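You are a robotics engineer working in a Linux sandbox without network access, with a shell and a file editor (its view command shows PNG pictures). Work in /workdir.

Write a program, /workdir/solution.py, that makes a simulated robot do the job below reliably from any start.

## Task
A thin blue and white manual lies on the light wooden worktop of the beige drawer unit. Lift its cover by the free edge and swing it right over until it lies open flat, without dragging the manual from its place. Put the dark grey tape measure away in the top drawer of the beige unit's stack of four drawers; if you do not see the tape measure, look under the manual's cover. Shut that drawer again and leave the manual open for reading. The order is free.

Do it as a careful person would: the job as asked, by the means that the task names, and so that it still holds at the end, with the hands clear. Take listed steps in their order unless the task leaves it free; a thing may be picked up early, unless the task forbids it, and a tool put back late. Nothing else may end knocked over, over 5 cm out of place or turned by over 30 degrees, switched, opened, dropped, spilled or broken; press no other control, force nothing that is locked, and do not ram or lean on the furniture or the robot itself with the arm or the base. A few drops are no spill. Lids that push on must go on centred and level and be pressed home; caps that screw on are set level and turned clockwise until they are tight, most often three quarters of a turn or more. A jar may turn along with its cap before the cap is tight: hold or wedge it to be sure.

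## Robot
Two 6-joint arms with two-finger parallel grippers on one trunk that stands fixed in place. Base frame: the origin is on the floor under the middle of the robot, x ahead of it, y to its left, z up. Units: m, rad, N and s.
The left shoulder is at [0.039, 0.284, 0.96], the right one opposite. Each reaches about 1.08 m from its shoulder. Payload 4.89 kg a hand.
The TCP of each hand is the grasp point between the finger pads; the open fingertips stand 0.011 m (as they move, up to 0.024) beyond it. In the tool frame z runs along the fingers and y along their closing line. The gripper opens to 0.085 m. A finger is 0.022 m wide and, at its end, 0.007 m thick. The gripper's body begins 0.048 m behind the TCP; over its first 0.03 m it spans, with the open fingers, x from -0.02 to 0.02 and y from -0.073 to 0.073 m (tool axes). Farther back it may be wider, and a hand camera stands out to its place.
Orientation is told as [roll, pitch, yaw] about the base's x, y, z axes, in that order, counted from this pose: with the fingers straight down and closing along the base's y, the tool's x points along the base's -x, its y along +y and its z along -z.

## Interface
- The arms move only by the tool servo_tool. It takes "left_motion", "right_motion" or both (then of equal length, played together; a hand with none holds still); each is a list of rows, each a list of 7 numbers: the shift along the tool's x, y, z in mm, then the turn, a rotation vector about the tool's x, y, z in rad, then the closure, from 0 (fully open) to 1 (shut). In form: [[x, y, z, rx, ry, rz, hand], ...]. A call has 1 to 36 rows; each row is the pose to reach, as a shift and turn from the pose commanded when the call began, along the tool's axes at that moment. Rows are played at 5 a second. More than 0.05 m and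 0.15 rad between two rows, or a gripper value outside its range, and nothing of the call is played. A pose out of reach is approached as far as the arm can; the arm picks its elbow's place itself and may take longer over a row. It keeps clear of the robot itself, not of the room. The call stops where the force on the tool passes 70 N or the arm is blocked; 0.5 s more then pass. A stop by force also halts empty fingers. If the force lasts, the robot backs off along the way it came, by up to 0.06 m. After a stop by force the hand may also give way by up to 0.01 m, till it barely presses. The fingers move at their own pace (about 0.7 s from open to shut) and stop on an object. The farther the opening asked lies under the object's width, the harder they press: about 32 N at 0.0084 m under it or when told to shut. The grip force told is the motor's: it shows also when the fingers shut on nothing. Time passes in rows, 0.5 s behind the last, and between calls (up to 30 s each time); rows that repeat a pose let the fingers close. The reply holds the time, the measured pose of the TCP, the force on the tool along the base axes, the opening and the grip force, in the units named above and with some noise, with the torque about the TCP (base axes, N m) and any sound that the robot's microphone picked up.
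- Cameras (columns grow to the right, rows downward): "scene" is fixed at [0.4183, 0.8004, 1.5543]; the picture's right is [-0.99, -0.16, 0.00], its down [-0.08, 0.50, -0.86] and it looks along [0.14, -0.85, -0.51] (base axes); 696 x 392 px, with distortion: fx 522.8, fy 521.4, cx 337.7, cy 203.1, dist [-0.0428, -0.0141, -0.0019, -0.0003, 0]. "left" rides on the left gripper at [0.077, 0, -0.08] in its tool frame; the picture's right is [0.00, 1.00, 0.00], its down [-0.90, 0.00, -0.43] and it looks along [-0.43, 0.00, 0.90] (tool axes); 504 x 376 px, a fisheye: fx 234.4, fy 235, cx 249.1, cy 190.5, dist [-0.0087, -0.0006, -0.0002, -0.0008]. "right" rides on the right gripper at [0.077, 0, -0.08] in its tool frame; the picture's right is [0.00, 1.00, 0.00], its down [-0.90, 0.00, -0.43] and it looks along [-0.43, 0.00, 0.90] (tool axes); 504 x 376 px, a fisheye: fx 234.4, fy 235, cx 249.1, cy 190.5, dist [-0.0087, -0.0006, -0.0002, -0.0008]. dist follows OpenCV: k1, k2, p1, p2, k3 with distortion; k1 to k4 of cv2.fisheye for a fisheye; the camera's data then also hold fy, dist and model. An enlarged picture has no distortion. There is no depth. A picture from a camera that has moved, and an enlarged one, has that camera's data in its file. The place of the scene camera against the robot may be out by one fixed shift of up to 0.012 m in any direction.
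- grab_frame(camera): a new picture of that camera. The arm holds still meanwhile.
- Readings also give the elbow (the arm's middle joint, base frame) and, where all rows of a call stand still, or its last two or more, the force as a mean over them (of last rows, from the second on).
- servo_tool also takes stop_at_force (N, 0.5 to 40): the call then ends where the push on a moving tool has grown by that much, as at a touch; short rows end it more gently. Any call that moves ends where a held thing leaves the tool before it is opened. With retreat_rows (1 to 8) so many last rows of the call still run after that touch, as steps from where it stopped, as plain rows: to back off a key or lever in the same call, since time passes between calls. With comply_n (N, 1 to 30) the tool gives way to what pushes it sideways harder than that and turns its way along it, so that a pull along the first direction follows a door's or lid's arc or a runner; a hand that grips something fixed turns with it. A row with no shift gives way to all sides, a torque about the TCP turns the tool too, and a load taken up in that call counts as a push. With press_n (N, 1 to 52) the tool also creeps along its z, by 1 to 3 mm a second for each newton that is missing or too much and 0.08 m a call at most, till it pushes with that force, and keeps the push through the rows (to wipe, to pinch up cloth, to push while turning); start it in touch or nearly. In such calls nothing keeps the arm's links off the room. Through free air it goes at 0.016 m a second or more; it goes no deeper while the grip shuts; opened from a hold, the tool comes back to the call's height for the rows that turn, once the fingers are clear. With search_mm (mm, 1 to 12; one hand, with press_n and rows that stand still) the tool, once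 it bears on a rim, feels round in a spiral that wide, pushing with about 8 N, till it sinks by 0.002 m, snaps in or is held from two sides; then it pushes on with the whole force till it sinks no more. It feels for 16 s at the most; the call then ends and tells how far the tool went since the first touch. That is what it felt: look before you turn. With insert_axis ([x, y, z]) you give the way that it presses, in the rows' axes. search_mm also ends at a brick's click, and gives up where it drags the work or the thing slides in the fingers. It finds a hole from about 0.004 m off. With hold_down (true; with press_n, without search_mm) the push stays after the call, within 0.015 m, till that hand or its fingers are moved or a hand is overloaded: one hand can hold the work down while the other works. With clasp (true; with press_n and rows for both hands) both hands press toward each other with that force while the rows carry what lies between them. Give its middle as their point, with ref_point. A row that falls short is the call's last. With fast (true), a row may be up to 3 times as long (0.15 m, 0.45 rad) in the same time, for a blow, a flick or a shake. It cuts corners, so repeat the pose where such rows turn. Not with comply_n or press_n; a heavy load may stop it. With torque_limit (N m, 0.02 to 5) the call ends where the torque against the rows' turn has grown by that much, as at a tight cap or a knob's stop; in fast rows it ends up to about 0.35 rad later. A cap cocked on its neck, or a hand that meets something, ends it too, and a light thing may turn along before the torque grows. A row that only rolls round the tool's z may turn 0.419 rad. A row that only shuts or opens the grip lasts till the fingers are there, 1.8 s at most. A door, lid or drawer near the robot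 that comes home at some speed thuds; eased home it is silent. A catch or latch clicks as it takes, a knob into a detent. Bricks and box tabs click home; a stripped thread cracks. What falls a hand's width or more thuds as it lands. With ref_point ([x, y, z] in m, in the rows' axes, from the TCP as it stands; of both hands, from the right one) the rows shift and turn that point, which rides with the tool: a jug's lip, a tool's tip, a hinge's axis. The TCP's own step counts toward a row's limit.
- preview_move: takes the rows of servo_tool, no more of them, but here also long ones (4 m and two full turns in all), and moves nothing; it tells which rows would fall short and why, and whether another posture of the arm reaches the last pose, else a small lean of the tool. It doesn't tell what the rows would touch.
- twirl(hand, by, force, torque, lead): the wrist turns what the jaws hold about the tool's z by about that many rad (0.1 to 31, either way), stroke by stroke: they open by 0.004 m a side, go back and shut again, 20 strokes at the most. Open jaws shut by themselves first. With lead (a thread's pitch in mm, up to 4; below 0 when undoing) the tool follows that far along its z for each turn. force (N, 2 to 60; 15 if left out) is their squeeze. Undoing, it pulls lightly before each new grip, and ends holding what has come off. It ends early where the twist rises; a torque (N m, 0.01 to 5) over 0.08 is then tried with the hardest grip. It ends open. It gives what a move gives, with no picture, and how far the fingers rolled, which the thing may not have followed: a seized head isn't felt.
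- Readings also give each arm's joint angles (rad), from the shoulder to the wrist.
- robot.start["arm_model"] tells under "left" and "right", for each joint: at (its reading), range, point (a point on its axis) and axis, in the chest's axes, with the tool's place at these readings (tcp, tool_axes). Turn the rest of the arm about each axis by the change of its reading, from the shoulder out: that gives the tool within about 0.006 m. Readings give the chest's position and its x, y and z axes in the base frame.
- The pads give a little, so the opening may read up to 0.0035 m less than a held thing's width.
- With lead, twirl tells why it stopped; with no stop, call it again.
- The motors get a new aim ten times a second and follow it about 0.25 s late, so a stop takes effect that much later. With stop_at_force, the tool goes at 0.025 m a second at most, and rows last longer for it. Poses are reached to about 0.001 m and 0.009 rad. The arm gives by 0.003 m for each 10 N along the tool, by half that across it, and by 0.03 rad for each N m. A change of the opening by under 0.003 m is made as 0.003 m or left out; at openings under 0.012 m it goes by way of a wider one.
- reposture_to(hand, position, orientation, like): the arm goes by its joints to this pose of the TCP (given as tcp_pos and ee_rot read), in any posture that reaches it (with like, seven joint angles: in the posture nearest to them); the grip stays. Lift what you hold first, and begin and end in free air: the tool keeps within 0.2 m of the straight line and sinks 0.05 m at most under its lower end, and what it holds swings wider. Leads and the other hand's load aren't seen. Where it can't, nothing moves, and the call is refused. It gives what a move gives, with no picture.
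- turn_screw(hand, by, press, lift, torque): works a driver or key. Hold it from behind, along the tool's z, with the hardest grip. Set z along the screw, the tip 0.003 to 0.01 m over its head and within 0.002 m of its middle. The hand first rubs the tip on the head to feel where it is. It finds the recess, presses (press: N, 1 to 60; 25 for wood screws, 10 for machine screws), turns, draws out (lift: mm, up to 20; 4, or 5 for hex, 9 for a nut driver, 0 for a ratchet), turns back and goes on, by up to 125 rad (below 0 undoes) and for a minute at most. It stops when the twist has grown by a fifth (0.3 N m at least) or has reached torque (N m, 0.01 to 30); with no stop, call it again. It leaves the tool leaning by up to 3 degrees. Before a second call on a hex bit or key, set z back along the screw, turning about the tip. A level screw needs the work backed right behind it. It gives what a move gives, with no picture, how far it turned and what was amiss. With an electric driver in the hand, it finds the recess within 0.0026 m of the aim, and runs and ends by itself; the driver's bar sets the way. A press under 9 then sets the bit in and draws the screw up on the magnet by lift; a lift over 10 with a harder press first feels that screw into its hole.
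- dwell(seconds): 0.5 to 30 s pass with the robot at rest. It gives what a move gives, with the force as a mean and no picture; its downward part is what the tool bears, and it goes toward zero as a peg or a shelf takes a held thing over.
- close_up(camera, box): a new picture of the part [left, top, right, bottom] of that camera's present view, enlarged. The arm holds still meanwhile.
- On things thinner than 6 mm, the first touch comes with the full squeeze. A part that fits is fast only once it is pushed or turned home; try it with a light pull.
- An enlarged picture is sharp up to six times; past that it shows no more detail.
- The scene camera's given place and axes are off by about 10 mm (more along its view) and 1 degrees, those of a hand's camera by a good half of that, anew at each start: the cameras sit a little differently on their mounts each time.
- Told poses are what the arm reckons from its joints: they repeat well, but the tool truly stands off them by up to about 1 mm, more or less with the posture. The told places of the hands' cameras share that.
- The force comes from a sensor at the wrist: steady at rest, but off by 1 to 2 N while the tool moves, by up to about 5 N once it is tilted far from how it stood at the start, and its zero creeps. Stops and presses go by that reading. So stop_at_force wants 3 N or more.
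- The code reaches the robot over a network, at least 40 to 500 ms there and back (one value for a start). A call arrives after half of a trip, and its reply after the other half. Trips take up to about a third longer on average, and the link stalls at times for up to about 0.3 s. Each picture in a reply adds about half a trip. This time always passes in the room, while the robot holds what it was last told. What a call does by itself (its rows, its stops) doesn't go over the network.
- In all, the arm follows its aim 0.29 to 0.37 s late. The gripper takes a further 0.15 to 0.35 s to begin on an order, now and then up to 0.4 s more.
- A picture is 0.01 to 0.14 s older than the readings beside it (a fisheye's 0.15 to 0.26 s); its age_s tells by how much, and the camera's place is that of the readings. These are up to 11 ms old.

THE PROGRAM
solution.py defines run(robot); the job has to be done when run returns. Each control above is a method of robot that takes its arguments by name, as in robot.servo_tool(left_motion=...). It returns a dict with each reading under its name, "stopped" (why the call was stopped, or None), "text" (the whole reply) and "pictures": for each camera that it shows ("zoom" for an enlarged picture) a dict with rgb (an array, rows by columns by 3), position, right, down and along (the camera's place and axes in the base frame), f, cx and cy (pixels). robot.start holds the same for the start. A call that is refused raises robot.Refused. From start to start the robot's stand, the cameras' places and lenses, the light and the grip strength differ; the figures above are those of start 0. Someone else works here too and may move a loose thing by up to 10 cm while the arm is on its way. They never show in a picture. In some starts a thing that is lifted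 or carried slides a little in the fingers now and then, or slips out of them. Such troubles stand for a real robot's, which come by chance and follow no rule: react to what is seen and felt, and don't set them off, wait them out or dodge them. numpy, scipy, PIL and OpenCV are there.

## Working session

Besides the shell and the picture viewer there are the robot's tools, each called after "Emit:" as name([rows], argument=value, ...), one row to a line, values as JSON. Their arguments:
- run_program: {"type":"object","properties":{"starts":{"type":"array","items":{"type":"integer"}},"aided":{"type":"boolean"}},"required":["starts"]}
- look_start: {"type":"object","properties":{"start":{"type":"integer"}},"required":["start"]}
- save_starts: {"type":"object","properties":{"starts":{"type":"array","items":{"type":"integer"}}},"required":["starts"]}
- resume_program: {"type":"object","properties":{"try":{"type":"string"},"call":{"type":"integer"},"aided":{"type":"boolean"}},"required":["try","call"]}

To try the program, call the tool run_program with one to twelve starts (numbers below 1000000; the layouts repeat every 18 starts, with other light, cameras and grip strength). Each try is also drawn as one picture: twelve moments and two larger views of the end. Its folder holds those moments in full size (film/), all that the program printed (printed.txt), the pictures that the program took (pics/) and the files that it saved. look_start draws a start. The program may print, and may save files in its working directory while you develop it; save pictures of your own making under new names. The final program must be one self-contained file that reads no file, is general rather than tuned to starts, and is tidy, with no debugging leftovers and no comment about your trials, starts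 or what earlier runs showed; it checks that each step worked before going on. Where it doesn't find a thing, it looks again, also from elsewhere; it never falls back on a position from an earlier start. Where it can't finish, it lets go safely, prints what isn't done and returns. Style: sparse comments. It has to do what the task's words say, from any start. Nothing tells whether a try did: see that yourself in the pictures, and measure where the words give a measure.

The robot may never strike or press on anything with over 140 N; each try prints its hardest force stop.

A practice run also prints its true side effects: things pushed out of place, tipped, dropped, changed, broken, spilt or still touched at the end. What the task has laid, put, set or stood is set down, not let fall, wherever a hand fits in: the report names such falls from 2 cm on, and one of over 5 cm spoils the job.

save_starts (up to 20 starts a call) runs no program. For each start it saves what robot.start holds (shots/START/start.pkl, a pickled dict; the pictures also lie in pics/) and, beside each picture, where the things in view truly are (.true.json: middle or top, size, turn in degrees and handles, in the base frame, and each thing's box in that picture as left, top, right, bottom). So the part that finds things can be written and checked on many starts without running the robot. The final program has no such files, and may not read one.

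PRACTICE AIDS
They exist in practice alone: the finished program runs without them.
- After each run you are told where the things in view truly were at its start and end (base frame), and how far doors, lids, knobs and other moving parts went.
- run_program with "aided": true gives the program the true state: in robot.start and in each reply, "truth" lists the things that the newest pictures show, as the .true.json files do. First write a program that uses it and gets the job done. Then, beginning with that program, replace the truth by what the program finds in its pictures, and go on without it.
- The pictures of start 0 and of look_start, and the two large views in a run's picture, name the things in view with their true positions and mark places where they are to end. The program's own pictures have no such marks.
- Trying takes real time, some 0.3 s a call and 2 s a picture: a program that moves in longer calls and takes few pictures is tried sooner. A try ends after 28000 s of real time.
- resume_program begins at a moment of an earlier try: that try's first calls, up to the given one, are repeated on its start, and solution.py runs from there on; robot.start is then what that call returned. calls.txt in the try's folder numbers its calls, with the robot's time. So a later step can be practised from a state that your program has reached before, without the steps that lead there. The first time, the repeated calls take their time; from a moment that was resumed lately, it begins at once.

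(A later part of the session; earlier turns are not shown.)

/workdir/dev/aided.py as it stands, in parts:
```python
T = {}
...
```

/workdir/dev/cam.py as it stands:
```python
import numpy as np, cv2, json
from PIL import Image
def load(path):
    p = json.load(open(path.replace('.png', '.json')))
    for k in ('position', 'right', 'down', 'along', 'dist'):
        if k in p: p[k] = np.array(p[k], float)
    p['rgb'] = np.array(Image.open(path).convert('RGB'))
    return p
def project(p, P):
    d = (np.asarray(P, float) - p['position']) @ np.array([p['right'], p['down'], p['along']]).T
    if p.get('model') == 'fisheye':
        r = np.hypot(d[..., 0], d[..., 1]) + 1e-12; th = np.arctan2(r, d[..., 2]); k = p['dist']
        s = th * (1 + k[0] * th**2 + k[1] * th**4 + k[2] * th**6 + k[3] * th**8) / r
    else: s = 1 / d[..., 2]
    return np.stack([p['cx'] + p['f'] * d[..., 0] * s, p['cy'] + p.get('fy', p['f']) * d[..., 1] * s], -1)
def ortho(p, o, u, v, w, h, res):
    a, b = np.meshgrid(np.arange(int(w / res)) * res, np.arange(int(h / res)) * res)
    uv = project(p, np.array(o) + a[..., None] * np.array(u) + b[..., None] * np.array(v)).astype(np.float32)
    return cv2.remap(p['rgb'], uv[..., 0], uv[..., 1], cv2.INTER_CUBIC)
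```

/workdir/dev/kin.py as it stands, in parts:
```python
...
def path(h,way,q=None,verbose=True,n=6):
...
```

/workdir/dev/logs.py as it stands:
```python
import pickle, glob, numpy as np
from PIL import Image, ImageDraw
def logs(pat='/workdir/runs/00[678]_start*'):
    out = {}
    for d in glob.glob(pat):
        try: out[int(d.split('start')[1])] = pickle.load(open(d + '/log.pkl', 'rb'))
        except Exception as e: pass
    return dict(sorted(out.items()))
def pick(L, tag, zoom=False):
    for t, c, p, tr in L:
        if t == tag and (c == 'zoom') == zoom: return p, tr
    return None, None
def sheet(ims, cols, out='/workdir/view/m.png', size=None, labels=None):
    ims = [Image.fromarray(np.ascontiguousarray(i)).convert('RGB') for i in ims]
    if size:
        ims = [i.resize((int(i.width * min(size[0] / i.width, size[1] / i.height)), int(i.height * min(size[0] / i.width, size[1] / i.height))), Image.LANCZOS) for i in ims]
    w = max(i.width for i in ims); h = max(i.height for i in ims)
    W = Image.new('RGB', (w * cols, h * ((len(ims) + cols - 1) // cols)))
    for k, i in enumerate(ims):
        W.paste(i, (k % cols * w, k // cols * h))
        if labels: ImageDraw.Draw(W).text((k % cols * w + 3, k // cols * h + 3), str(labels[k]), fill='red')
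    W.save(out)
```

View /workdir/view/m.png

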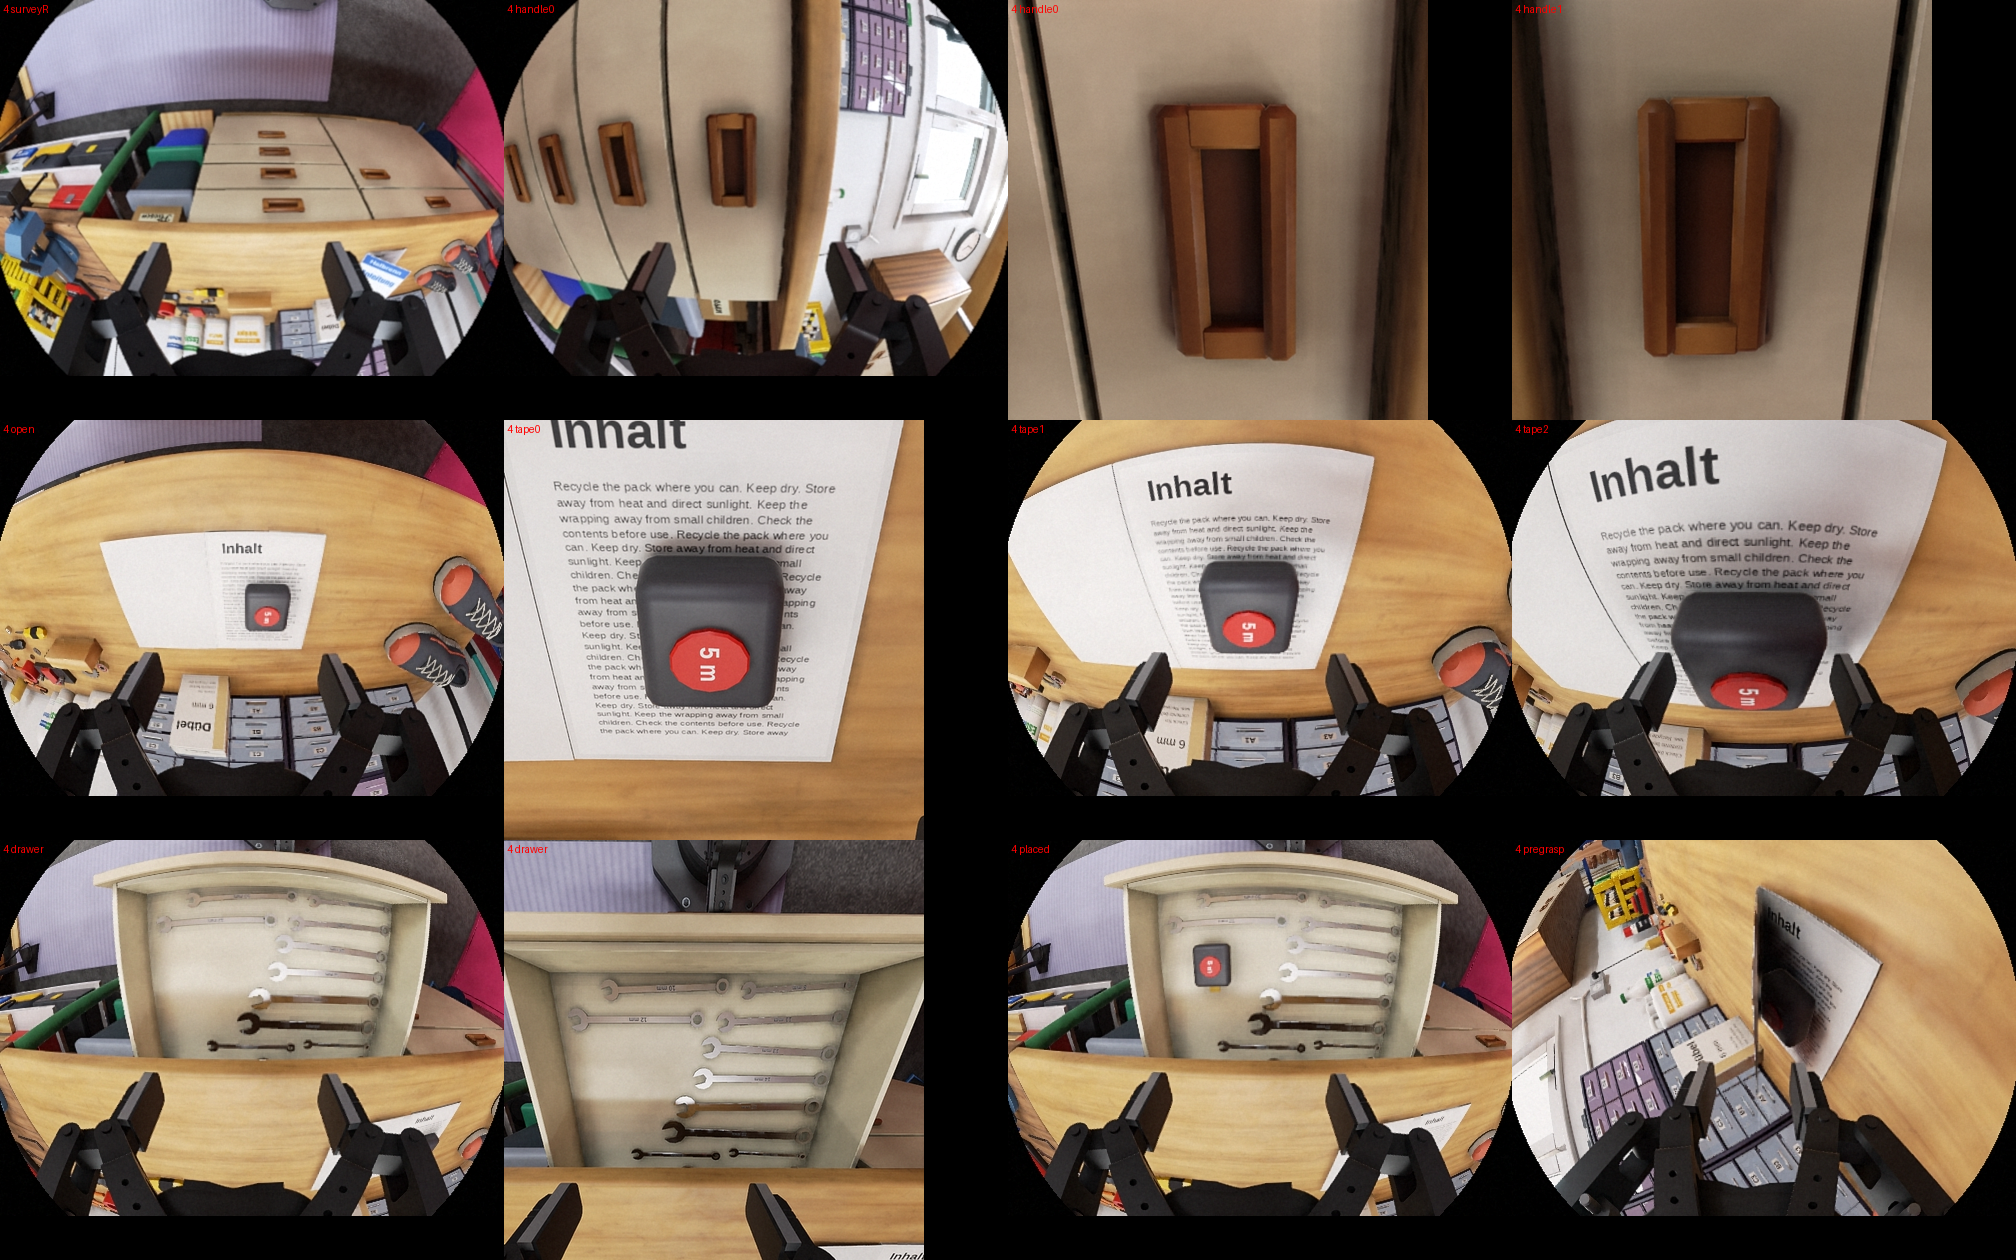

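```bash
cd /workdir; cat > /tmp/a.py <<'E'
import sys; sys.path.insert(0,'dev')
from logs import *
from cam import *
L=logs()
ims=[];lab=[]
for s in (3,4,5,6):
    p,tr=pick(L[s],'cover0',True); c=tr['manual cover']; a=np.radians(c['now']); H=np.array(c['pivot'])
    r=np.array([0,np.cos(a),np.sin(a)])
    ims.append(ortho(p,H-[.12,0,0]-.015*r,r,[1,0,0],.18,.24,.0005)); lab.append(s)
for s in (3,4,5,6):
    p,tr=pick(L[s],'placed',False); c=tr['tape measure']; print(c)
    ims.append(ortho(p,np.array(c['centre'])+[-.06,-.045,.015],[0,1,0],[1,0,0],.09,.12,.00025)); lab.append(s)
for s in (3,4,5,6):
    p,tr=pick(L[s],'tape0',True); c=tr['tape measure']
    ims.append(ortho(p,np.array(c['centre'])+[-.06,-.045,.015],[0,1,0],[1,0,0],.09,.12,.00025)); lab.append(s)
sheet(ims,6,labels=lab)
E
python3 /tmp/a.py
```

```text
{'name': 'tape measure', 'centre': [0.581, -0.279, 0.728], 'size': [0.085, 0.06, 0.03], 'yaw': 0.0, 'tilt': 0, 'foot_top_z': [0.713, 0.743]}
{'name': 'tape measure', 'centre': [0.632, -0.23, 0.728], 'size': [0.085, 0.06, 0.03], 'yaw': 0.0, 'tilt': 0, 'foot_top_z': [0.713, 0.743]}
{'name': 'tape measure', 'centre': [0.633, -0.279, 0.728], 'size': [0.085, 0.06, 0.03], 'yaw': 0.0, 'tilt': 0, 'foot_top_z': [0.713, 0.743]}
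{'name': 'tape measure', 'centre': [0.582, -0.28, 0.728], 'size': [0.085, 0.06, 0.03], 'yaw': 0.0, 'tilt': 0, 'foot_top_z': [0.713, 0.743]}
```

View /workdir/view/m.png

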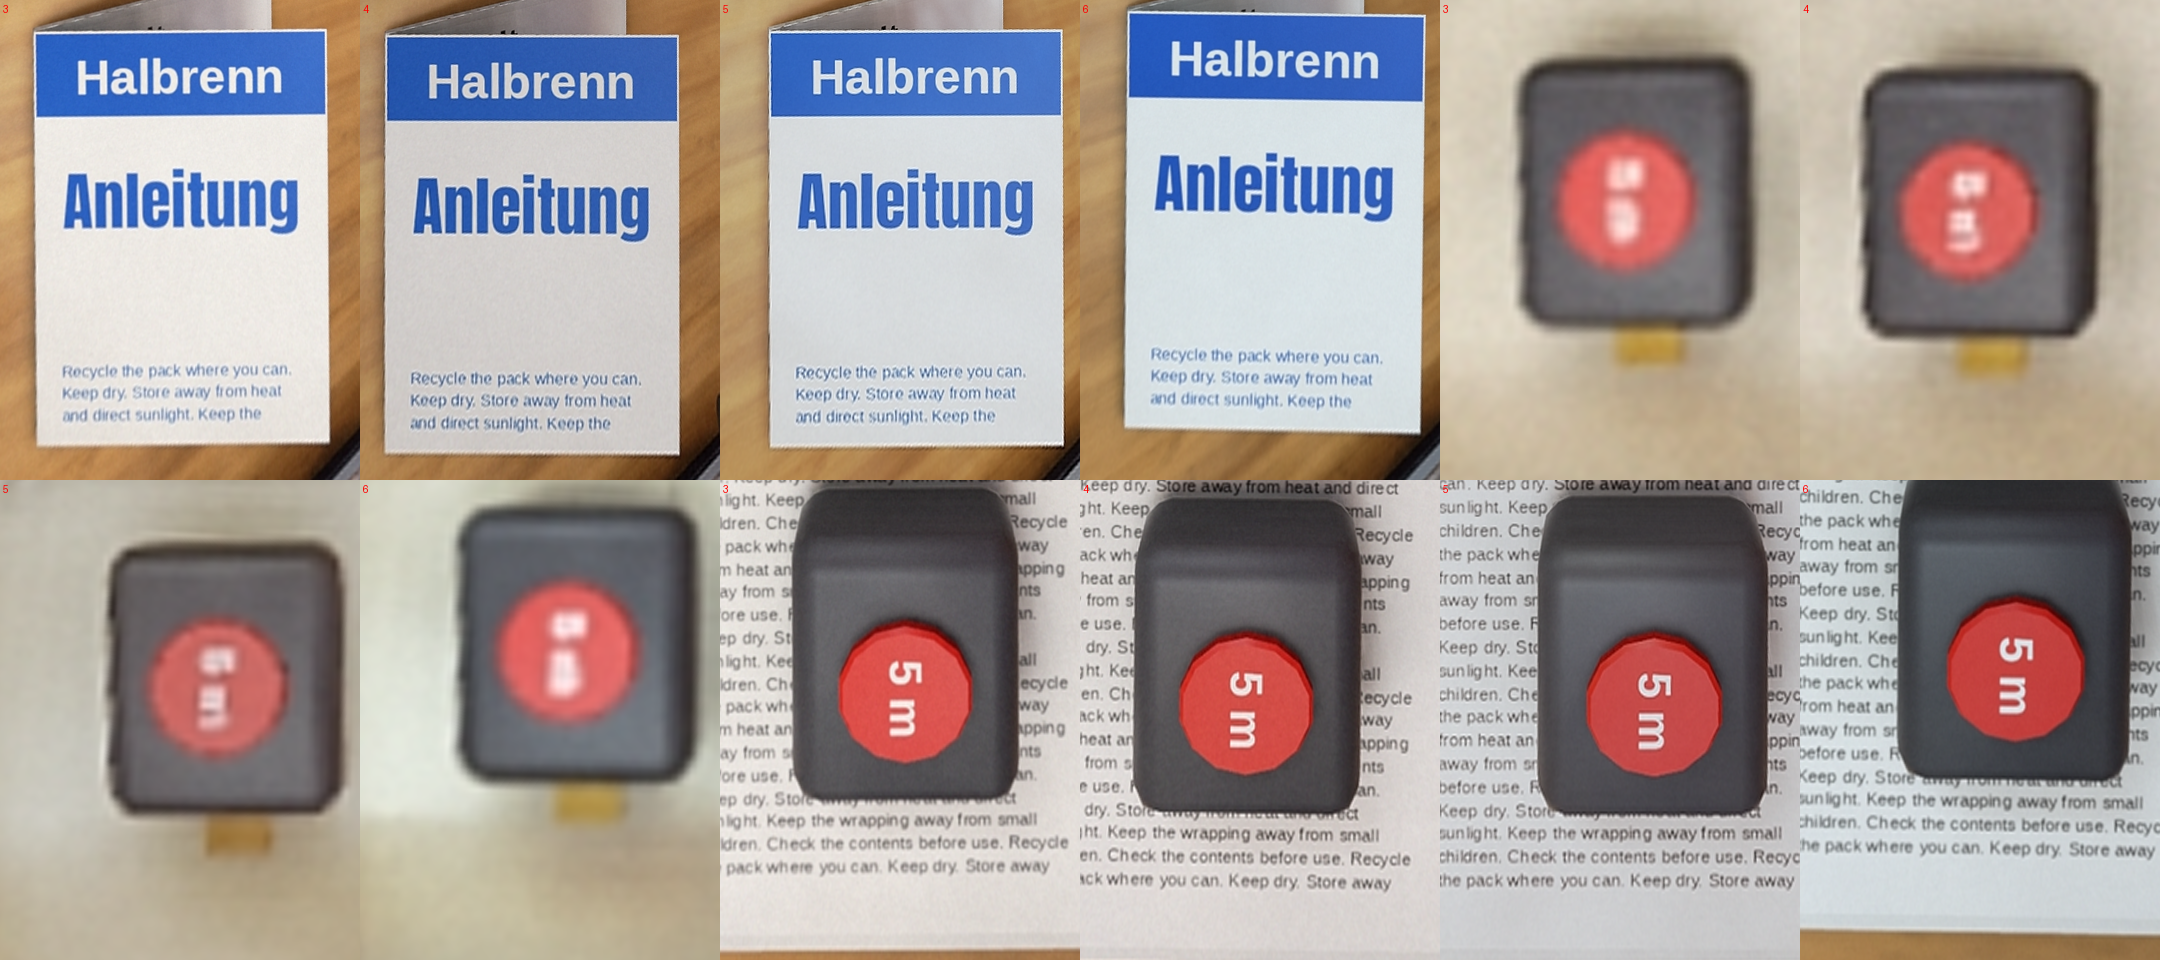

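```bash
mkdir -p /workdir/src; cd /workdir; cat > src/a_geometry.py <<'E'
"""Open the manual, put the tape measure away in the top drawer and shut the drawer."""
from itertools import product

import cv2
import numpy as np
from scipy.ndimage import gaussian_filter, map_coordinates
from scipy.optimize import least_squares
from scipy.spatial.transform import Rotation

X, Y, Z = np.eye(3)
DOWN = np.diag([-1.0, 1.0, -1.0])
FULL_OPENING = 0.085

# Sizes of the things, in m.
PAGE_LENGTH, PAGE_WIDTH, HINGE_HEIGHT, BAND_DEPTH = 0.210, 0.148, 0.004, 0.043
TAPE_SIZE, DISC_RADIUS = np.array([0.070, 0.060, 0.030]), 0.0175
HANDLE_WIDTH, HANDLE_HEIGHT, HANDLE_DEPTH, HANDLE_BAR = 0.108, 0.054, 0.016, 0.014


class Failure(Exception):
    """A step could not be done."""


def rot(axis, degrees):
    return Rotation.from_euler(axis, degrees, degrees=True).as_matrix()


def tool_frame(z, x):
    return np.column_stack([x, np.cross(z, x), z])


def heading(vector):
    return np.degrees(np.arctan2(vector[1], vector[0]))


def wrap(degrees, period=360):
    return (degrees + period / 2) % period - period / 2


def box_corners(size):
    return np.array(list(product((-0.5, 0.5), repeat=3))) * size


class View:
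    """A hand camera's picture. `mount` is the camera's shift and turn off its told place."""

    def __init__(self, picture, mount):
        self.picture, self.mount = picture, mount
        self.rgb = np.asarray(picture["rgb"], np.float32)
        self.size = np.array(self.rgb.shape[1::-1])
        self.focal = np.array([picture["f"], picture.get("fy", picture["f"])])
        self.centre = np.array([picture["cx"], picture["cy"]])
        self.fisheye = picture.get("model") == "fisheye"

    def placement(self, mount=None):
        mount = self.mount if mount is None else mount
        axes = np.column_stack([self.picture[k] for k in ("right", "down", "along")])
        return self.picture["position"] + axes @ mount[:3], axes @ Rotation.from_rotvec(mount[3:]).as_matrix()

    def lens_gain(self, angle):
        return np.polyval([*self.picture["dist"][::-1], 1], np.minimum(angle, 1.6) ** 2)

    def project(self, points, mount=None):
        position, axes = self.placement(mount)
        local = (np.asarray(points) - position) @ axes
        if self.fisheye:
            radius = np.hypot(local[..., :1], local[..., 1:2]) + 1e-12
            angle = np.arctan2(radius, local[..., 2:])
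            scale = angle * self.lens_gain(angle) / radius
        else:
            scale = 1 / np.maximum(local[..., 2:], 1e-3)
        return self.centre + self.focal * local[..., :2] * scale

    def rays(self, pixels):
        flat = (np.asarray(pixels, float) - self.centre) / self.focal
        radius = np.linalg.norm(flat, axis=-1, keepdims=True) + 1e-12
        angle = radius / self.lens_gain(radius / self.lens_gain(radius)) if self.fisheye else np.arctan(radius)
        return np.concatenate([flat / radius * np.sin(angle), np.cos(angle)], -1) @ self.placement()[1].T

    def on_plane(self, pixels, point, normal=Z):
        position, rays = self.placement()[0], self.rays(pixels)
        return position + rays * ((point - position) @ normal / (rays @ normal))[..., None]

    def colours(self, points):
        """The colours at a grid of points; black where the picture does not reach."""
        pixels = self.project(points).astype(np.float32)
        return cv2.remap(self.rgb, pixels[..., 0], pixels[..., 1], cv2.INTER_LINEAR)


def grid(origin, u, us, v, vs):
    return origin + np.asarray(us)[:, None, None] * u + np.asarray(vs)[None, :, None] * v


def contrast(rgb, first, second):
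    return (rgb[..., first] - rgb[..., second]) / (rgb[..., first] + rgb[..., second] + 10)


def is_blue(rgb):
    return (contrast(rgb, 2, 0) > 0.25) & (contrast(rgb, 2, 1) > 0.08) & (rgb[..., 2] > 70)


def is_white(rgb):
    return (rgb.min(-1) > 0.72 * rgb.max(-1)) & (rgb.min(-1) > 110)


def is_red(rgb):
    return (contrast(rgb, 0, 1) > 0.28) & (np.abs(contrast(rgb, 1, 2)) < 0.2) & (rgb[..., 0] > 70)


def is_wood(rgb):
    return (contrast(rgb, 0, 2) > 0.2) & (contrast(rgb, 1, 2) > 0.12) & (contrast(rgb, 0, 1) > 0.02)


def morph(mask, operation, size):
    kernel = cv2.getStructuringElement(cv2.MORPH_ELLIPSE, (int(size) | 1,) * 2)
    return cv2.morphologyEx(mask.astype(np.uint8), operation, kernel)


def blobs(mask, min_area):
    """The outlines of a mask's patches, the largest first."""
    outlines = cv2.findContours(mask.astype(np.uint8), cv2.RETR_EXTERNAL, cv2.CHAIN_APPROX_NONE)[0]
    outlines = sorted(outlines, key=cv2.contourArea, reverse=True)
    return [o[:, 0].astype(np.float32) for o in outlines if cv2.contourArea(o) >= min_area]


def fit_outline(view, outline, shape, guess, scale):
    """Fit the convex hull of the points shape(pose) to an outline. Gives the pose and the miss in px."""
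    turns = np.linspace(0, 2 * np.pi, 32, endpoint=False)
    directions = np.array([np.cos(turns), np.sin(turns)])
    reach = (outline @ directions).max(0) + 0.5

    def misses(pose):
        return (view.project(shape(pose)) @ directions).max(0) - reach

    fit = least_squares(misses, guess, x_scale=scale, loss="soft_l1", f_scale=2.0, max_nfev=40)
    return fit.x, np.abs(fit.fun).mean()
E
cat > src/b_manual.py <<'E'


class Manual:
    """The manual's pose: the middle of its hinge, the hinge's heading and the cover's angle."""

    SCALE = np.array([0.01, 0.01, 0.01, 5.0, 5.0])

    def __init__(self, pose):
        self.pose = np.array(pose, float)
        self.hinge, self.yaw, self.angle = self.pose[:3], pose[3], pose[4]
        self.axes = rot("z", self.yaw)
        self.along, self.across = self.axes[:, 0], self.axes[:, 1]
        self.worktop = self.hinge[2] - HINGE_HEIGHT

    def outward(self, angle):
        return np.cos(np.radians(angle)) * self.across + np.sin(np.radians(angle)) * Z

    def leaf(self, angle, length=PAGE_LENGTH, rim=0.0):
        """The corners of a leaf at this angle, from the head end of the hinge on."""
        lengthwise = np.array([[rim], [length], [length], [rim]]) - PAGE_LENGTH / 2
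        crosswise = np.array([[rim], [rim], [PAGE_WIDTH - rim], [PAGE_WIDTH - rim]])
        return self.hinge + lengthwise * self.along + crosswise * self.outward(angle)

    def cover(self):
        return self.leaf(self.angle) + 0.001 * self.outward(self.angle + 90)

    def band(self):
        return self.leaf(self.angle, BAND_DEPTH, 0.001) + 0.001 * self.outward(self.angle + 90)

    def back(self):
        return self.leaf(0) - 0.003 * Z

    def corners(self):
        return np.vstack([self.cover(), self.back()])

    def edges(self):
        """Pairs of points on the edges: the second of each lies toward the whiter side."""
        cover, back, band = self.cover(), self.back(), self.band()
        sides = [(cover, i, 1) for i in (1, 2)] + [(back, i, 1) for i in (1, 2, 3)]
        if self.angle < 90:
            sides += [(cover, 0, 1)] + [(band, i, -1) for i in range(4)]
        else:
            sides += [(cover, 3, 1)]
        pairs = []
        for quad, i, sign in sides:
            start, end = quad[i], quad[(i + 1) % 4]
            points = start + np.linspace(0.06, 0.94, 16)[:, None] * (end - start)
            inward = sign * 0.002 * (quad[i - 1] - start)
            pairs.append(np.stack([points, points + inward, points + 0.002 * (end - start)], 1))
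        return np.vstack(pairs)

    def likeness(self, view):
        """How much of the cover looks as it should in this view, from 0 to 1."""
        crosswise = np.linspace(0.01, PAGE_WIDTH - 0.01, 12)
        head = self.cover()[0]

        def strip(start, end):
            return view.colours(grid(head, self.along, np.linspace(start, end, 8), self.outward(self.angle), crosswise))

        if self.angle > 90:
            return is_white(strip(0.01, PAGE_LENGTH - 0.01)).mean()
        blank = (is_white(strip(0.048, 0.065)).mean() + is_white(strip(0.11, 0.16)).mean()) / 2
        return min(is_blue(strip(0.005, BAND_DEPTH - 0.005)).mean() / 0.6, blank)


def spot_manual(view):
    """The manual with its cover still down, found by the cover's blue band; None if it is not in view."""
    best, best_score = None, 0.0
    position = view.placement()[0]
    for outline in blobs(morph(is_blue(view.rgb), cv2.MORPH_CLOSE, 3), 40)[:8]:
        ends = view.rays(cv2.boxPoints(cv2.minAreaRect(outline)))
        distance = PAGE_WIDTH / np.linalg.norm(ends[0] - ends[2])
        middle = position + distance * view.rays(outline.mean(0))
        for yaw in (0, 90, 180, 270):
            hinge = middle - Manual([0, 0, 0, yaw, 30]).band().mean(0)
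            pose, miss = fit_outline(view, outline, lambda p: Manual(p).band(), [*hinge, yaw, 30], Manual.SCALE)
            manual = Manual([*pose[:3], wrap(pose[3]), pose[4]])
            if -10 < manual.angle < 80 and miss < 3 and 0.5 < manual.worktop < position[2] - 0.08:
                score = manual.likeness(view) - 0.1 * miss
                if score > max(best_score, 0.5):
                    best, best_score = manual, score
    return best


def match_edges(view, manual, mount, reach):
    """Find the manual's edges near where they are expected. Gives their numbers, pixels and normals."""
    pixels = view.project(manual.edges(), mount)
    at, inward, tangent = pixels[:, 0], pixels[:, 1] - pixels[:, 0], pixels[:, 2] - pixels[:, 0]
    normal = tangent[:, ::-1] * [1, -1] / np.linalg.norm(tangent, axis=1, keepdims=True)
    normal *= np.sign((normal * inward).sum(1, keepdims=True))
    steps = np.arange(-reach - 1, reach + 1.01, 0.25)
    line = at[:, None] + steps[:, None] * normal[:, None]
    profile = map_coordinates(gaussian_filter(view.rgb.min(-1), 0.8), [line[..., 1], line[..., 0]], order=1)
    rise = profile[:, 8:] - profile[:, :-8]
    peak = (rise * np.exp(-0.5 * (steps[4:-4] / reach) ** 2)).argmax(1)
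    strong = rise[np.arange(len(at)), peak] > 14
    inside = ((line > 1) & (line < view.size - 2)).all((1, 2))
    cover = view.project(manual.cover(), mount).astype(np.float32)
    hidden = np.array([cv2.pointPolygonTest(cover, tuple(p), True) > -3 for p in at])
    hidden[:32] = hidden[80:] = False
    found = np.flatnonzero(strong & inside & ~hidden)
    return found, (at + steps[4:-4][peak, None] * normal)[found], normal[found]


def fit_manual(views, manual, calibrate=False, reaches=(16, 10, 6, 4, 3)):
    """Fit the manual's edges in all views, and with `calibrate` the camera's mount too."""
    mount = views[0].mount
    spread = np.array([0.005] * 3 + [0.01] * 3)
    for reach in reaches:
        matches = [match_edges(view, manual, mount, reach) for view in views]

        def misses(x):
            points = Manual(x[:5]).edges()[:, 0]
            parts = [((view.project(points[found], x[5:] if calibrate else mount) - pixels) * normals).sum(1)
                     for view, (found, pixels, normals) in zip(views, matches)]
            return np.concatenate([*parts, (x[:5] - manual.pose) / Manual.SCALE / 5, x[5:] / spread[:len(x) - 5]])

        fit = least_squares(misses, np.r_[manual.pose, mount] if calibrate else manual.pose, loss="cauchy",
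                            f_scale=reach / 4, x_scale=np.r_[Manual.SCALE, spread] if calibrate else Manual.SCALE,
                            max_nfev=15)
        manual, mount = Manual(fit.x[:5]), fit.x[5:] if calibrate else mount
    count = sum(len(match[0]) for match in matches)
    agreement = (np.abs(fit.fun[:count]) < 1.5).sum() / len(views) / len(manual.edges())
    return manual, mount, agreement
E
cat > /tmp/a.py <<'E'
import sys,time; sys.path.insert(0,'dev')
from logs import *
exec(open('src/a_geometry.py').read()+open('src/b_manual.py').read())
np.set_printoptions(precision=1,suppress=True,linewidth=200)
L=logs(); m0=np.zeros(6)
def err(m,tr):
    c=tr['manual cover']; return np.r_[(m.hinge-c['pivot'])*1000,m.yaw,m.angle-c['now']]
for s in L:
    p,tr=pick(L[s],'surveyL'); t=time.time()
    m=spot_manual(View(p,m0))
    if m is None: print(s,None); continue
    t1=time.time()-t
    m1,_,ag=fit_manual([View(pick(L[s],'surveyL',True)[0],m0)],m,reaches=(24,16,10,6,4,3))
    V=[View(pick(L[s],k,True)[0],m0) for k in ('cover0','cover1','cover2')]
    t=time.time()
    m2,mt,ag2=fit_manual(V,m1,True,reaches=(30,20,12,8,5,4,3))
    print(s,err(m,tr),'%.2f'%t1,err(m1,tr),'%.2f'%ag,err(m2,tr),mt*1000,'%.2f %.2f'%(ag2,time.time()-t))
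E
python3 /tmp/a.py
```

```text
0 [ 30.6  -5.9 -24.    1.2  -1.1] 0.18 [-6.7  1.5  7.   0.5  0. ] 0.90 [-1.5  0.2 -0.3 -0.1  0.2] [ 1.1 -1.9 11.  -5.  -3.7  7.7] 0.86 0.62
1 [ 22.2  -2.9 -25.6  -0.5  -0.7] 0.14 [ 1.4  1.5 -7.9 -0.3  0.5] 0.90 [ 0.1  1.   0.7 -0.3  0. ] [-0.5  5.3 -7.5  1.4 -2.8 -4.2] 0.86 0.61
2 [ 356.3  -49.7 -275.3   -1.4    1.6] 0.16 [ 457.4  -76.7 -350.4   -0.6  -21.2] 0.29 [ 442.2  -22.4 -358.6   -2.2  -10.1] [ 194.8  -26.2  151.5  -56.9 -181.6 -116.8] 0.15 0.88
3 [ 35.3  -4.9 -32.9   0.3  -1.1] 0.15 [ 2.9  3.8 -4.1  0.5 -0.1] 0.82 [-0.2  0.8 -0.2 -0.1  0.4] [-1.8  1.2 -3.5  0.8 -0.3 12.8] 0.85 0.60
4 [ 33.1  -6.6 -27.1  -0.1  -0.2] 0.13 [ 2.2 -2.4 -2.4 -0.   0.4] 0.90 [ 0.2  2.3 -0.1  0.   0.4] [ 4.   1.7 -4.3  4.8  2.1  0.9] 0.84 0.57
5 [ 28.8   5.9 -20.9   1.2  -0.7] 0.22 [ 2.1 10.2 -0.5  0.3  0. ] 0.90 [-0.6 -0.5 -0.  -0.1  0.2] [-10.4  -1.2  -1.2  -0.6   1.8   8.5] 0.86 0.60
6 [ 17.1   0.3 -25.8  -0.3  -0.7] 0.14 [-10.2   7.1  -1.5  -0.2   0.2] 0.82 [-0.9  0.3 -1.1 -0.1  0.2] [ -8.4   0.7   8.6 -11.6   2.5  -5.6] 0.86 0.58
7 [ 33.3  -1.3 -25.5   0.8  -1.2] 0.12 [ 2.2  1.8 -1.9  0.5 -0. ] 0.89 [-0.6 -1.8  0.2 -0.  -0.3] [ 0.6 -1.1 -3.2 -2.9 -6.7  3.7] 0.86 0.61
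8 [ 41.7 -12.4 -40.6   0.1  -1. ] 0.17 [  6.1  -4.8 -12.4   0.1  -0.2] 0.83 [ 0.5  0.7 -1.6 -0.2  0.2] [  4.2   3.6 -11.5   1.    2.8   9.8] 0.82 0.65
9 [ 37.2   8.2 -32.3   1.6   0.3] 0.10 [ 1.7 13.  -2.1  0.2  0.8] 0.88 [ 0.9  0.5 -1.5 -0.   0.5] [-9.2 -2.8  2.3 -3.1 -5.5 -3.5] 0.84 0.59
10 [ 23.4  -8.2 -29.   -0.8  -0.3] 0.13 [-4.4 -4.1 -6.6 -0.2  0.4] 0.90 [ 1.8 -0.5 -0.1  0.   0.2] [ 1.4  5.3  0.4 -4.7  3.1 -6.7] 0.86 0.63
11 [ 47.1   4.5 -36.3   1.7  -1. ] 0.17 [ 7.5 12.  -5.7  0.8  0.1] 0.89 [ 0.5 -0.2 -0.   0.2 -0.1] [-5.3 -1.6 -7.6 -3.6 -6.8  5.6] 0.85 0.65
12 [ 31.1  -8.7 -32.2   0.9  -0.7] 0.17 [  7.6  -4.3 -11.6  -0.2  -0.4] 0.81 [ 0.9 -1.4 -0.9 -0.4  0.5] [ -1.9   0.2 -10.2  -4.8   7.2  11.2] 0.85 0.61
```

```bash
cd /workdir; python3 - <<'E'
s=open('src/b_manual.py').read()
a=s.index('def spot_manual'); b=s.index('def match_edges')
s=s[:a]+'''def blue_patches(view):
    """Boxes round the blue patches of a wide view, those with most white about them first."""
    blue = is_blue(view.rgb)
    paper = is_white(view.rgb) & (view.rgb.min(-1) > 0.85 * np.percentile(view.rgb.min(-1), 90))
    patches = []
    for outline in blobs(morph(blue, cv2.MORPH_CLOSE, 5), 60):
        middle, span = outline.mean(0), np.ptp(outline, axis=0).max()
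        low, high = np.maximum(middle - 0.8 * span, 0).astype(int), (middle + 0.8 * span).astype(int)
        window = np.s_[low[1]:high[1], low[0]:high[0]]
        score = paper[window].mean() * min(is_wood(view.rgb[window]).mean(), 0.3)
        patches.append((score, np.array([middle - 1.5 * span, middle + 1.5 * span])))
    return [box for score, box in sorted(patches, key=lambda patch: -patch[0]) if score > 0.002]


def spot_manual(view):
    """The manual with its cover still down, found by the cover's blue band; None if it is not in view."""
    best, best_score = None, 0.5
    position = view.placement()[0]
    for outline in blobs(morph(is_blue(view.rgb), cv2.MORPH_CLOSE, 3), 300)[:3]:
        ends = view.rays(cv2.boxPoints(cv2.minAreaRect(outline)))
        middle = position + PAGE_WIDTH / np.linalg.norm(ends[0] - ends[2]) * view.rays(outline.mean(0))
        for yaw in (0, 90, 180, 270):
            hinge = middle - Manual([0, 0, 0, yaw, 30]).band().mean(0)
            pose, miss = fit_outline(view, outline, lambda p: Manual(p).band(), [*hinge, yaw, 30], Manual.SCALE)
            manual = Manual([*pose[:3], wrap(pose[3]), pose[4]])
            score = manual.likeness(view) - 0.1 * miss
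            if -10 < manual.angle < 80 and manual.worktop < position[2] - 0.08 and score > best_score:
                best, best_score = manual, score
    return best


'''+s[b:]
open('src/b_manual.py','w').write(s)
E
cat > src/c_things.py <<'E'


def worktop_front(view, manual):
    """A point on the front of the unit and the unit's axes (x into it), from the edge of the worktop."""
    centre = manual.back().mean(0)
    depths, sides = np.arange(view.placement()[0][0] - centre[0], 0.1, 0.002), np.arange(-0.4, 0.4, 0.002)
    points = grid(centre, X, depths, Y, sides)
    rgb = cv2.GaussianBlur(view.colours(points), (0, 0), 1)
    tint = contrast(rgb, 1, 2)
    near = is_wood(rgb) & (np.linalg.norm(points - centre, axis=-1) < 0.17)
    if near.sum() < 500:
        return None
    wood = morph(is_wood(rgb) & (tint > 0.65 * np.median(tint[near])), cv2.MORPH_OPEN, 9)
    labels = cv2.connectedComponents(wood)[1]
    top = labels == np.bincount(labels[near & (labels > 0)], minlength=1).argmax()
    columns = np.flatnonzero(top.any(0))
    if len(columns) < 150:
        return None
    depth, side = depths[top.argmax(0)[columns]], sides[columns]
    apart = len(columns) // 3
    slope = np.median((depth[apart:] - depth[:-apart]) / (side[apart:] - side[:-apart]))
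    offset = np.median(depth - slope * side)
    for tolerance in (0.01, 0.004):
        good = np.abs(depth - slope * side - offset) < tolerance
        if good.mean() < 0.4:
            return None
        slope, offset = np.polyfit(side[good], depth[good], 1)
    return centre + (offset + 0.04) * X, rot("z", -np.degrees(np.arctan(slope)))


def brown_patches(rgb):
    """Where a picture of the unit's front is browner than its beige."""
    tint = contrast(cv2.GaussianBlur(rgb, (0, 0), 0.8), 0, 2)
    beige = np.median(tint[(tint > 0.03) & (rgb[..., 0] > 50)])
    return (tint > beige + 0.2) & (contrast(rgb, 0, 1) > 0.1)


def stack_top_handle(view, front, axes):
    """The middle of the uppermost of four handles that stand one over another; None if there is no such stack."""
    step = 0.003
    points = grid(front, -Z, np.arange(0.03, 0.75, step), axes[:, 1], np.arange(-0.9, 0.6, step))
    handles = []
    for outline in blobs(morph(brown_patches(view.colours(points)), cv2.MORPH_CLOSE, 5), 120):
        width, height = np.ptp(outline, axis=0) * step
        if 0.75 < width / HANDLE_WIDTH < 1.4 and 0.5 < height / HANDLE_HEIGHT < 2.2:
            column, row = ((outline.min(0) + outline.max(0)) / 2).astype(int)
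            handles.append(points[row, column])
    for handle in sorted(handles, key=lambda point: -point[2]):
        stack = [other for other in handles if abs((other - handle) @ axes[:, 1]) < 0.035]
        if len(stack) == 4 and front[2] - handle[2] < 0.2:
            return handle
    return None


def handle_corners(middle, axes):
    corners = box_corners([HANDLE_DEPTH, HANDLE_WIDTH, HANDLE_HEIGHT])
    return middle + np.vstack([corners * [1, 0.94, 1], corners * [1, 1, 0.88]]) @ axes.T


def measure_handle(view, guess, axes):
    """The middle of the handle that a close view shows near `guess`; None if there is none."""
    expected = view.project(guess)
    outlines = blobs(morph(brown_patches(view.rgb), cv2.MORPH_OPEN, 9), 3000)
    for outline in sorted(outlines, key=lambda o: np.linalg.norm(o.mean(0) - expected)):
        middle, miss = fit_outline(view, outline, lambda p: handle_corners(p, axes), guess, 0.01)
        if miss < 5 and np.all(np.abs((middle - guess) @ axes) < [0.06, 0.05, 0.05]):
            return middle
    return None


def tape_corners(pose, level):
    """Points round the tape measure's rounded case, lying at (x, y, yaw) on this level."""
    rounded = [box_corners(TAPE_SIZE - 0.01 * (1 - axis)) for axis in (X, Y, Z)]
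    return [pose[0], pose[1], level + TAPE_SIZE[2] / 2] + np.vstack(rounded) @ rot("z", pose[2]).T


def spot_tape(view, level):
    """Places on this level where a red disc lies on something dark, the likeliest first."""
    top = (level + TAPE_SIZE[2]) * Z
    turns = np.linspace(0, 2 * np.pi, 24, endpoint=False)
    circle = np.stack([np.cos(turns), np.sin(turns), 0 * turns], 1)
    found = []
    for outline in blobs(morph(is_red(view.rgb), cv2.MORPH_CLOSE, 3), 25):
        rim = view.on_plane(outline, top)
        middle = (rim.min(0) + rim.max(0)) / 2
        size = np.percentile(np.linalg.norm(rim - middle, axis=1), 75) / DISC_RADIUS
        if not 0.6 < size < 1.4 or (middle - view.placement()[0]) @ view.rays(outline[0]) < 0:
            continue
        disc, ring = view.colours(middle + np.array([0.013, 0.025])[:, None, None] * circle)
        grey = (ring[:, 0] < 0.7 * np.median(disc[:, 0])) & (np.ptp(ring, axis=1) < 35) & (ring.max(1) > 0)
        if grey.mean() > 0.7:
            found.append((abs(size - 1) + 1 - grey.mean(), middle))
    return [middle for _, middle in sorted(found, key=lambda item: item[0])]


def measure_tape(view, guess, level):
    """The tape measure's (x, y, yaw) from a close view of it; None if it does not lie there."""
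    top = np.array([guess[0], guess[1], level + TAPE_SIZE[2]])
    pixel = view.project(top)
    span = np.linalg.norm(view.project(top + 0.01 * view.placement()[1][:, 0]) - pixel)
    rgb = cv2.GaussianBlur(view.rgb, (0, 0), max(0.6, 0.06 * span))
    around = view.colours(grid(top, X, np.linspace(-0.08, 0.08, 24), Y, np.linspace(-0.08, 0.08, 24)))
    dark = rgb[..., 0] < 0.5 * np.percentile(around[..., 0], 75)
    case = morph(morph(dark | is_red(rgb), cv2.MORPH_CLOSE, 0.15 * span), cv2.MORPH_OPEN, 0.6 * span)
    for outline in blobs(case, 12 * span ** 2):
        if cv2.pointPolygonTest(outline, tuple(pixel), True) < -span:
            continue
        fits = [fit_outline(view, outline, lambda p: tape_corners(p, level), [*top[:2], yaw], [0.01, 0.01, 10])
                for yaw in (0, 45, 90, 135)]
        pose, miss = min(fits, key=lambda fit: fit[1])
        if miss < 0.25 * span:
            return np.array([pose[0], pose[1], wrap(pose[2], 180)])
    return None
E
cat > /tmp/a.py <<'E'
import sys,time; sys.path.insert(0,'dev')
from logs import *
exec(''.join(open('src/%s.py'%n).read() for n in ('a_geometry','b_manual','c_things')))
np.set_printoptions(precision=1,suppress=True,linewidth=200)
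L=logs(); m0=np.zeros(6); MT={}
def err(m,tr):
    c=tr['manual cover']; return np.r_[(m.hinge-c['pivot'])*1000,m.yaw,m.angle-c['now']]
for s in L:
    p,tr=pick(L[s],'surveyL'); v=View(p,m0); B=blue_patches(v); c=v.project(tr['manual cover']['centre'])
    hit=[int(((b[0]<c)&(c<b[1])).all()) for b in B]
    vz=View(pick(L[s],'surveyL',True)[0],m0)
    m=spot_manual(vz)
    m1,_,ag=fit_manual([vz],m)
    V=[View(pick(L[s],k,True)[0],m0) for k in ('cover0','cover1','cover2')]
    m2,mt,ag2=fit_manual(V,m1,True,reaches=(30,20,12,8,5,4,3)); MT[s]=(m2.pose,mt)
    f=worktop_front(View(p,mt),m2)
    h=np.array(tr['beige unit top drawer']['handles'][0])
    print(s,hit,err(m,tr),err(m2,tr),'front',(f[0][0]-h[0]).round(3),heading(f[1][:,0]).round(2))
    H=stack_top_handle(View(pick(L[s],'surveyR')[0],m0),*f)
    if H is None: print('   no handle'); continue
    if s>2:
        hs=[measure_handle(View(pick(L[s],k,True)[0],m0),H,f[1]) for k in ('handle0','handle1')]
        print('    handle',(H-h)*1000,[None if x is None else (x-h)*1000 for x in hs],(np.mean(hs,0)-h)*1000 if all(x is not None for x in hs) else None)
    for k,z,lv in (('open',0,m2.hinge[2]),('tape0',0,m2.hinge[2]),('tape0',1,m2.hinge[2]),('tape1',0,m2.hinge[2]),('placed',0,m2.worktop-.167)):
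        p,tr=pick(L[s],k,z)
        if p is None: continue
        v=View(p,mt); T=spot_tape(v,lv); t=np.array(tr['tape measure']['centre'])
        q=measure_tape(v,T[0],lv) if T else None
        print('    ',k,z,[(x-t)[:2]*1000 for x in T],None if q is None else (q-[t[0],t[1],tr['tape measure']['yaw']])*[1000,1000,1],end='')
    print()
pickle.dump(MT,open('/tmp/mt.pkl','wb'))
E
python3 /tmp/a.py | sed 's/array//g'
```

```text
0 [1] [-1.6  0.7  3.3  0.6 -0.1] [-1.5  0.2 -0.3 -0.1  0.2] front 0.001 0.03
   no handle
1 [1, 0] [  5.1   1.  -10.6  -0.4   0.3] [ 0.1  1.   0.7 -0.3  0. ] front -0.001 0.04
     open 0 [([-6. ,  1.1])] None     tape0 0 [([-3.9,  2.4])] [-5.9  2.7  0.1]     tape0 1 [([-5. ,  1.2])] [-7.9  1.5 -1.3]     tape1 0 [([-6. ,  0.6])] [-8.   1.2  0.7]     placed 0 [] None
2 [1, 0] [  1.7 -15.4 -10.3  -0.3  -0. ] [ 2.5 -0.7 -1.2  0.1 -0.2] front -0.001 0.46
     open 0 [([-4.5,  1.4])] None     tape0 0 [([-4.2, -1.6])] None     tape0 1 [([-2.6, -0.4])] [-6.2  0.3 -0.5]     tape1 0 [([-2. , -0.2])] [-4.9  0.3 -0.2]     placed 0 [] None
3 [1, 0] [ 7.2  3.4 -7.3  0.8 -0.2] [-0.2  0.8 -0.2 -0.1  0.4] front 0.002 -0.17
    handle [  0.9  -1.1 -23.2] [([ 10.3,   3.2, -17.3]), ([ 10.4,  -0.7, -22.9])] [ 10.4   1.2 -20.1]
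     open 0 [([-7.8,  1. ])] None     tape0 0 [([-7.2, -0.1])] None     tape0 1 [([-6.2, -0.4])] [-10.1   0.4   0.4]     tape1 0 [([-5.8, -0.9])] [-9.6 -0.4 -0.1]     placed 0 [([-11.2,   0.6])] None
4 [1, 0] [ 7.2 -3.4 -6.  -0.3 -0. ] [ 0.2  2.3 -0.1  0.   0.4] front -0.002 -0.04
    handle [-2.1 -5.7 -8.1] [([ 15. ,  -9.1, -21.7]), ([ 16. ,   7.2, -18.1])] [ 15.5  -0.9 -19.9]
     open 0 [([-6.2,  1. ])] None     tape0 0 [([-6.1,  2.4])] None     tape0 1 [([-4.1,  1. ])] [-7.5  1.9 -1.1]     tape1 0 [([-4.8,  0.5])] [-6.8  1.1  0.3]     placed 0 [([-9.1,  1.4])] None
5 [1, 0] [ 7.   9.  -3.8  0.  -0.3] [-0.6 -0.5  0.  -0.1  0.2] front -0.002 -0.02
    handle [ -2.6 -14.5  -5. ] [([ 19.3, -10.7, -25.3]), ([ 18.2,   8.6, -14.7])] [ 18.7  -1.1 -20. ]
     open 0 [([-5.7, -2.1])] None     tape0 0 [([-7.1, -1.4])] None     tape0 1 [([-5.6, -1.3])] [-8.1 -1.1  0. ]     tape1 0 [([-5.3, -2.2])] [-8.2 -1.7  1.4]     placed 0 [([-9.9,  0.5])] None
6 [1, 0] [-9.2  7.2 -2.  -0.2  0.5] [-0.9  0.3 -1.1 -0.1  0.2] front 0.003 0.02
    handle [  3.3  -4.7 -27.1] [([ 19.4,  -0.9, -22.6]), ([ 20.5,  -1.4, -16.5])] [ 20.   -1.2 -19.5]
     open 0 [([-6.8,  0.9])] [-8.4  0.5  0. ]     tape0 0 [([-6.8,  0.7])] [-8.6  1.  -0.7]     tape0 1 [([-6.3,  0.8])] [-10.3   1.4   0.6]     tape1 0 [([-5.5,  0.6])] [-9.7  0.9  0.2]     placed 0 [([-9.4, -0.6])] [-9.5  0.7 -0.8]
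7 [1, 0] [ 6.1  1.3 -4.4  0.3 -0.3] [-0.6 -1.8  0.2 -0.  -0.3] front -0.002 0.59
    handle [  1.3  -6.8 -19.8] [([ 24.6,  -7.5, -22.4]), ([ 26. ,   8.6, -17.7])] [ 25.3   0.6 -20.1]
     open 0 [([-8.2, -2.5])] None     tape0 0 [([-9.4, -2.7])] None     tape0 1 [([-6.5, -1.6])] [-9.6 -1.3  0.8]     tape1 0 [([-6.3, -1.2])] [-8.9 -0.9  0.8]     placed 0 [([-8.7, -3.4])] [-9.4 -2.8 -1.2]
8 [1, 0] [ 11.9  -5.4 -16.2   0.4  -0.4] [ 0.5  0.7 -1.6 -0.3  0.2] front -0.001 -0.24
    handle [ -1.9  -1.3 -18.6] [([ 11.4,   1. , -22.8]), ([ 10.5,  -2.1, -16.8])] [ 11.   -0.6 -19.8]
     open 0 [([-6.7, -0.6])] [-8.4 -0.1 -1.2]     tape0 0 [([-6.2,  0. ])] [-8.1  0.7 -0.4]     tape0 1 [([-4.9,  0.1])] [-7.7  0.8 -0.3]     tape1 0 [([-4.9, -0. ])] [-8.2  0.7 -0.6]     placed 0 [([-9.5,  0.3])] [-9.9  2.5 -1.6]
9 [1, 0] [ 6.9 11.9 -6.6  0.1  0.7] [ 0.9  0.5 -1.4 -0.   0.5] front 0.001 0.06
    handle [ 1.7  4.5 -9.4] [([ 14.9,  -3.3, -16.2]), ([ 14.8,   4.8, -22. ])] [ 14.8   0.8 -19.1]
     open 0 [([-4.3,  0.2])] [-6.   0.2 -0.1]     tape0 0 [([-3.5,  0.5])] [-5.9  0.7  0.1]     tape0 1 [([-3.5,  0.6])] [-7.8  1.2 -0.6]     tape1 0 [([-2.4, -1. ])] [-7.1 -0.7  1.5]     placed 0 [([-10.4,   1.2])] [-10.3   2.3  -1.1]
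10 [1, 0] [-1.4 -4.6 -8.8 -0.4  0.2] [ 1.8 -0.4 -0.1  0.   0.2] front 0.0 0.13
    handle [  0.8  -8.4 -11.1] [([ 22.2,  -3.3, -22.5]), ([ 22.4,   5.5, -17.3])] [ 22.3   1.1 -19.9]
     open 0 [([-6.1, -0.2])] [-7.6 -0.   0.4]     tape0 0 [([-5. ,  0.3])] [-6.6  0.2 -0.4]     tape0 1 [([-4.8,  0. ])] [-7.7  0.4 -1.1]     tape1 0 [([-4.5, -1. ])] [-6.8 -0.5 -0.1]     placed 0 [([-7.5, -1.7])] [-7.5 -0.6 -1. ]
11 [1, 0] [ 13.5  10.9 -10.    0.7  -0.1] [ 0.5 -0.2 -0.   0.2 -0.1] front -0.001 0.54
    handle [  1.8  -8.1 -20. ] [([ 13.2,  -5.3, -24.5]), ([ 14.6,   0.5, -15.7])] [ 13.9  -2.4 -20.1]
     open 0 [([-6.8,  1.5])] None     tape0 0 [] None     tape0 1 [] None     tape1 0 [([-5. ,  1.4])] [-7.4  1.9  1.1]     placed 0 [([-7.6, -0.8])] [-8.   0.5 -0.9]
12 [1, 0] [  9.4  -4.8 -13.4  -0.2  -0.3] [ 0.9 -1.4 -0.9 -0.4  0.5] front 0.002 -0.44
    handle [ -0.6   2.6 -23.9] [([ 20.5,   0.4, -19.9]), ([ 20.4,   1.2, -19.1])] [ 20.5   0.8 -19.5]
     open 0 [([-6.4, -1.3])] [-7.8 -1.4 -0.6]     tape0 0 [([-1.9, -2.3])] [-4.4 -1.6 -0.2]     tape0 1 [([-2.1, -1.6])] [-5.9 -0.9 -1.4]     tape1 0 [([-1.6, -2.5])] [-6.9 -1.8 -0.1]     placed 0 [([-8.9, -3.4])] [-9.5 -2.1 -2. ]
```

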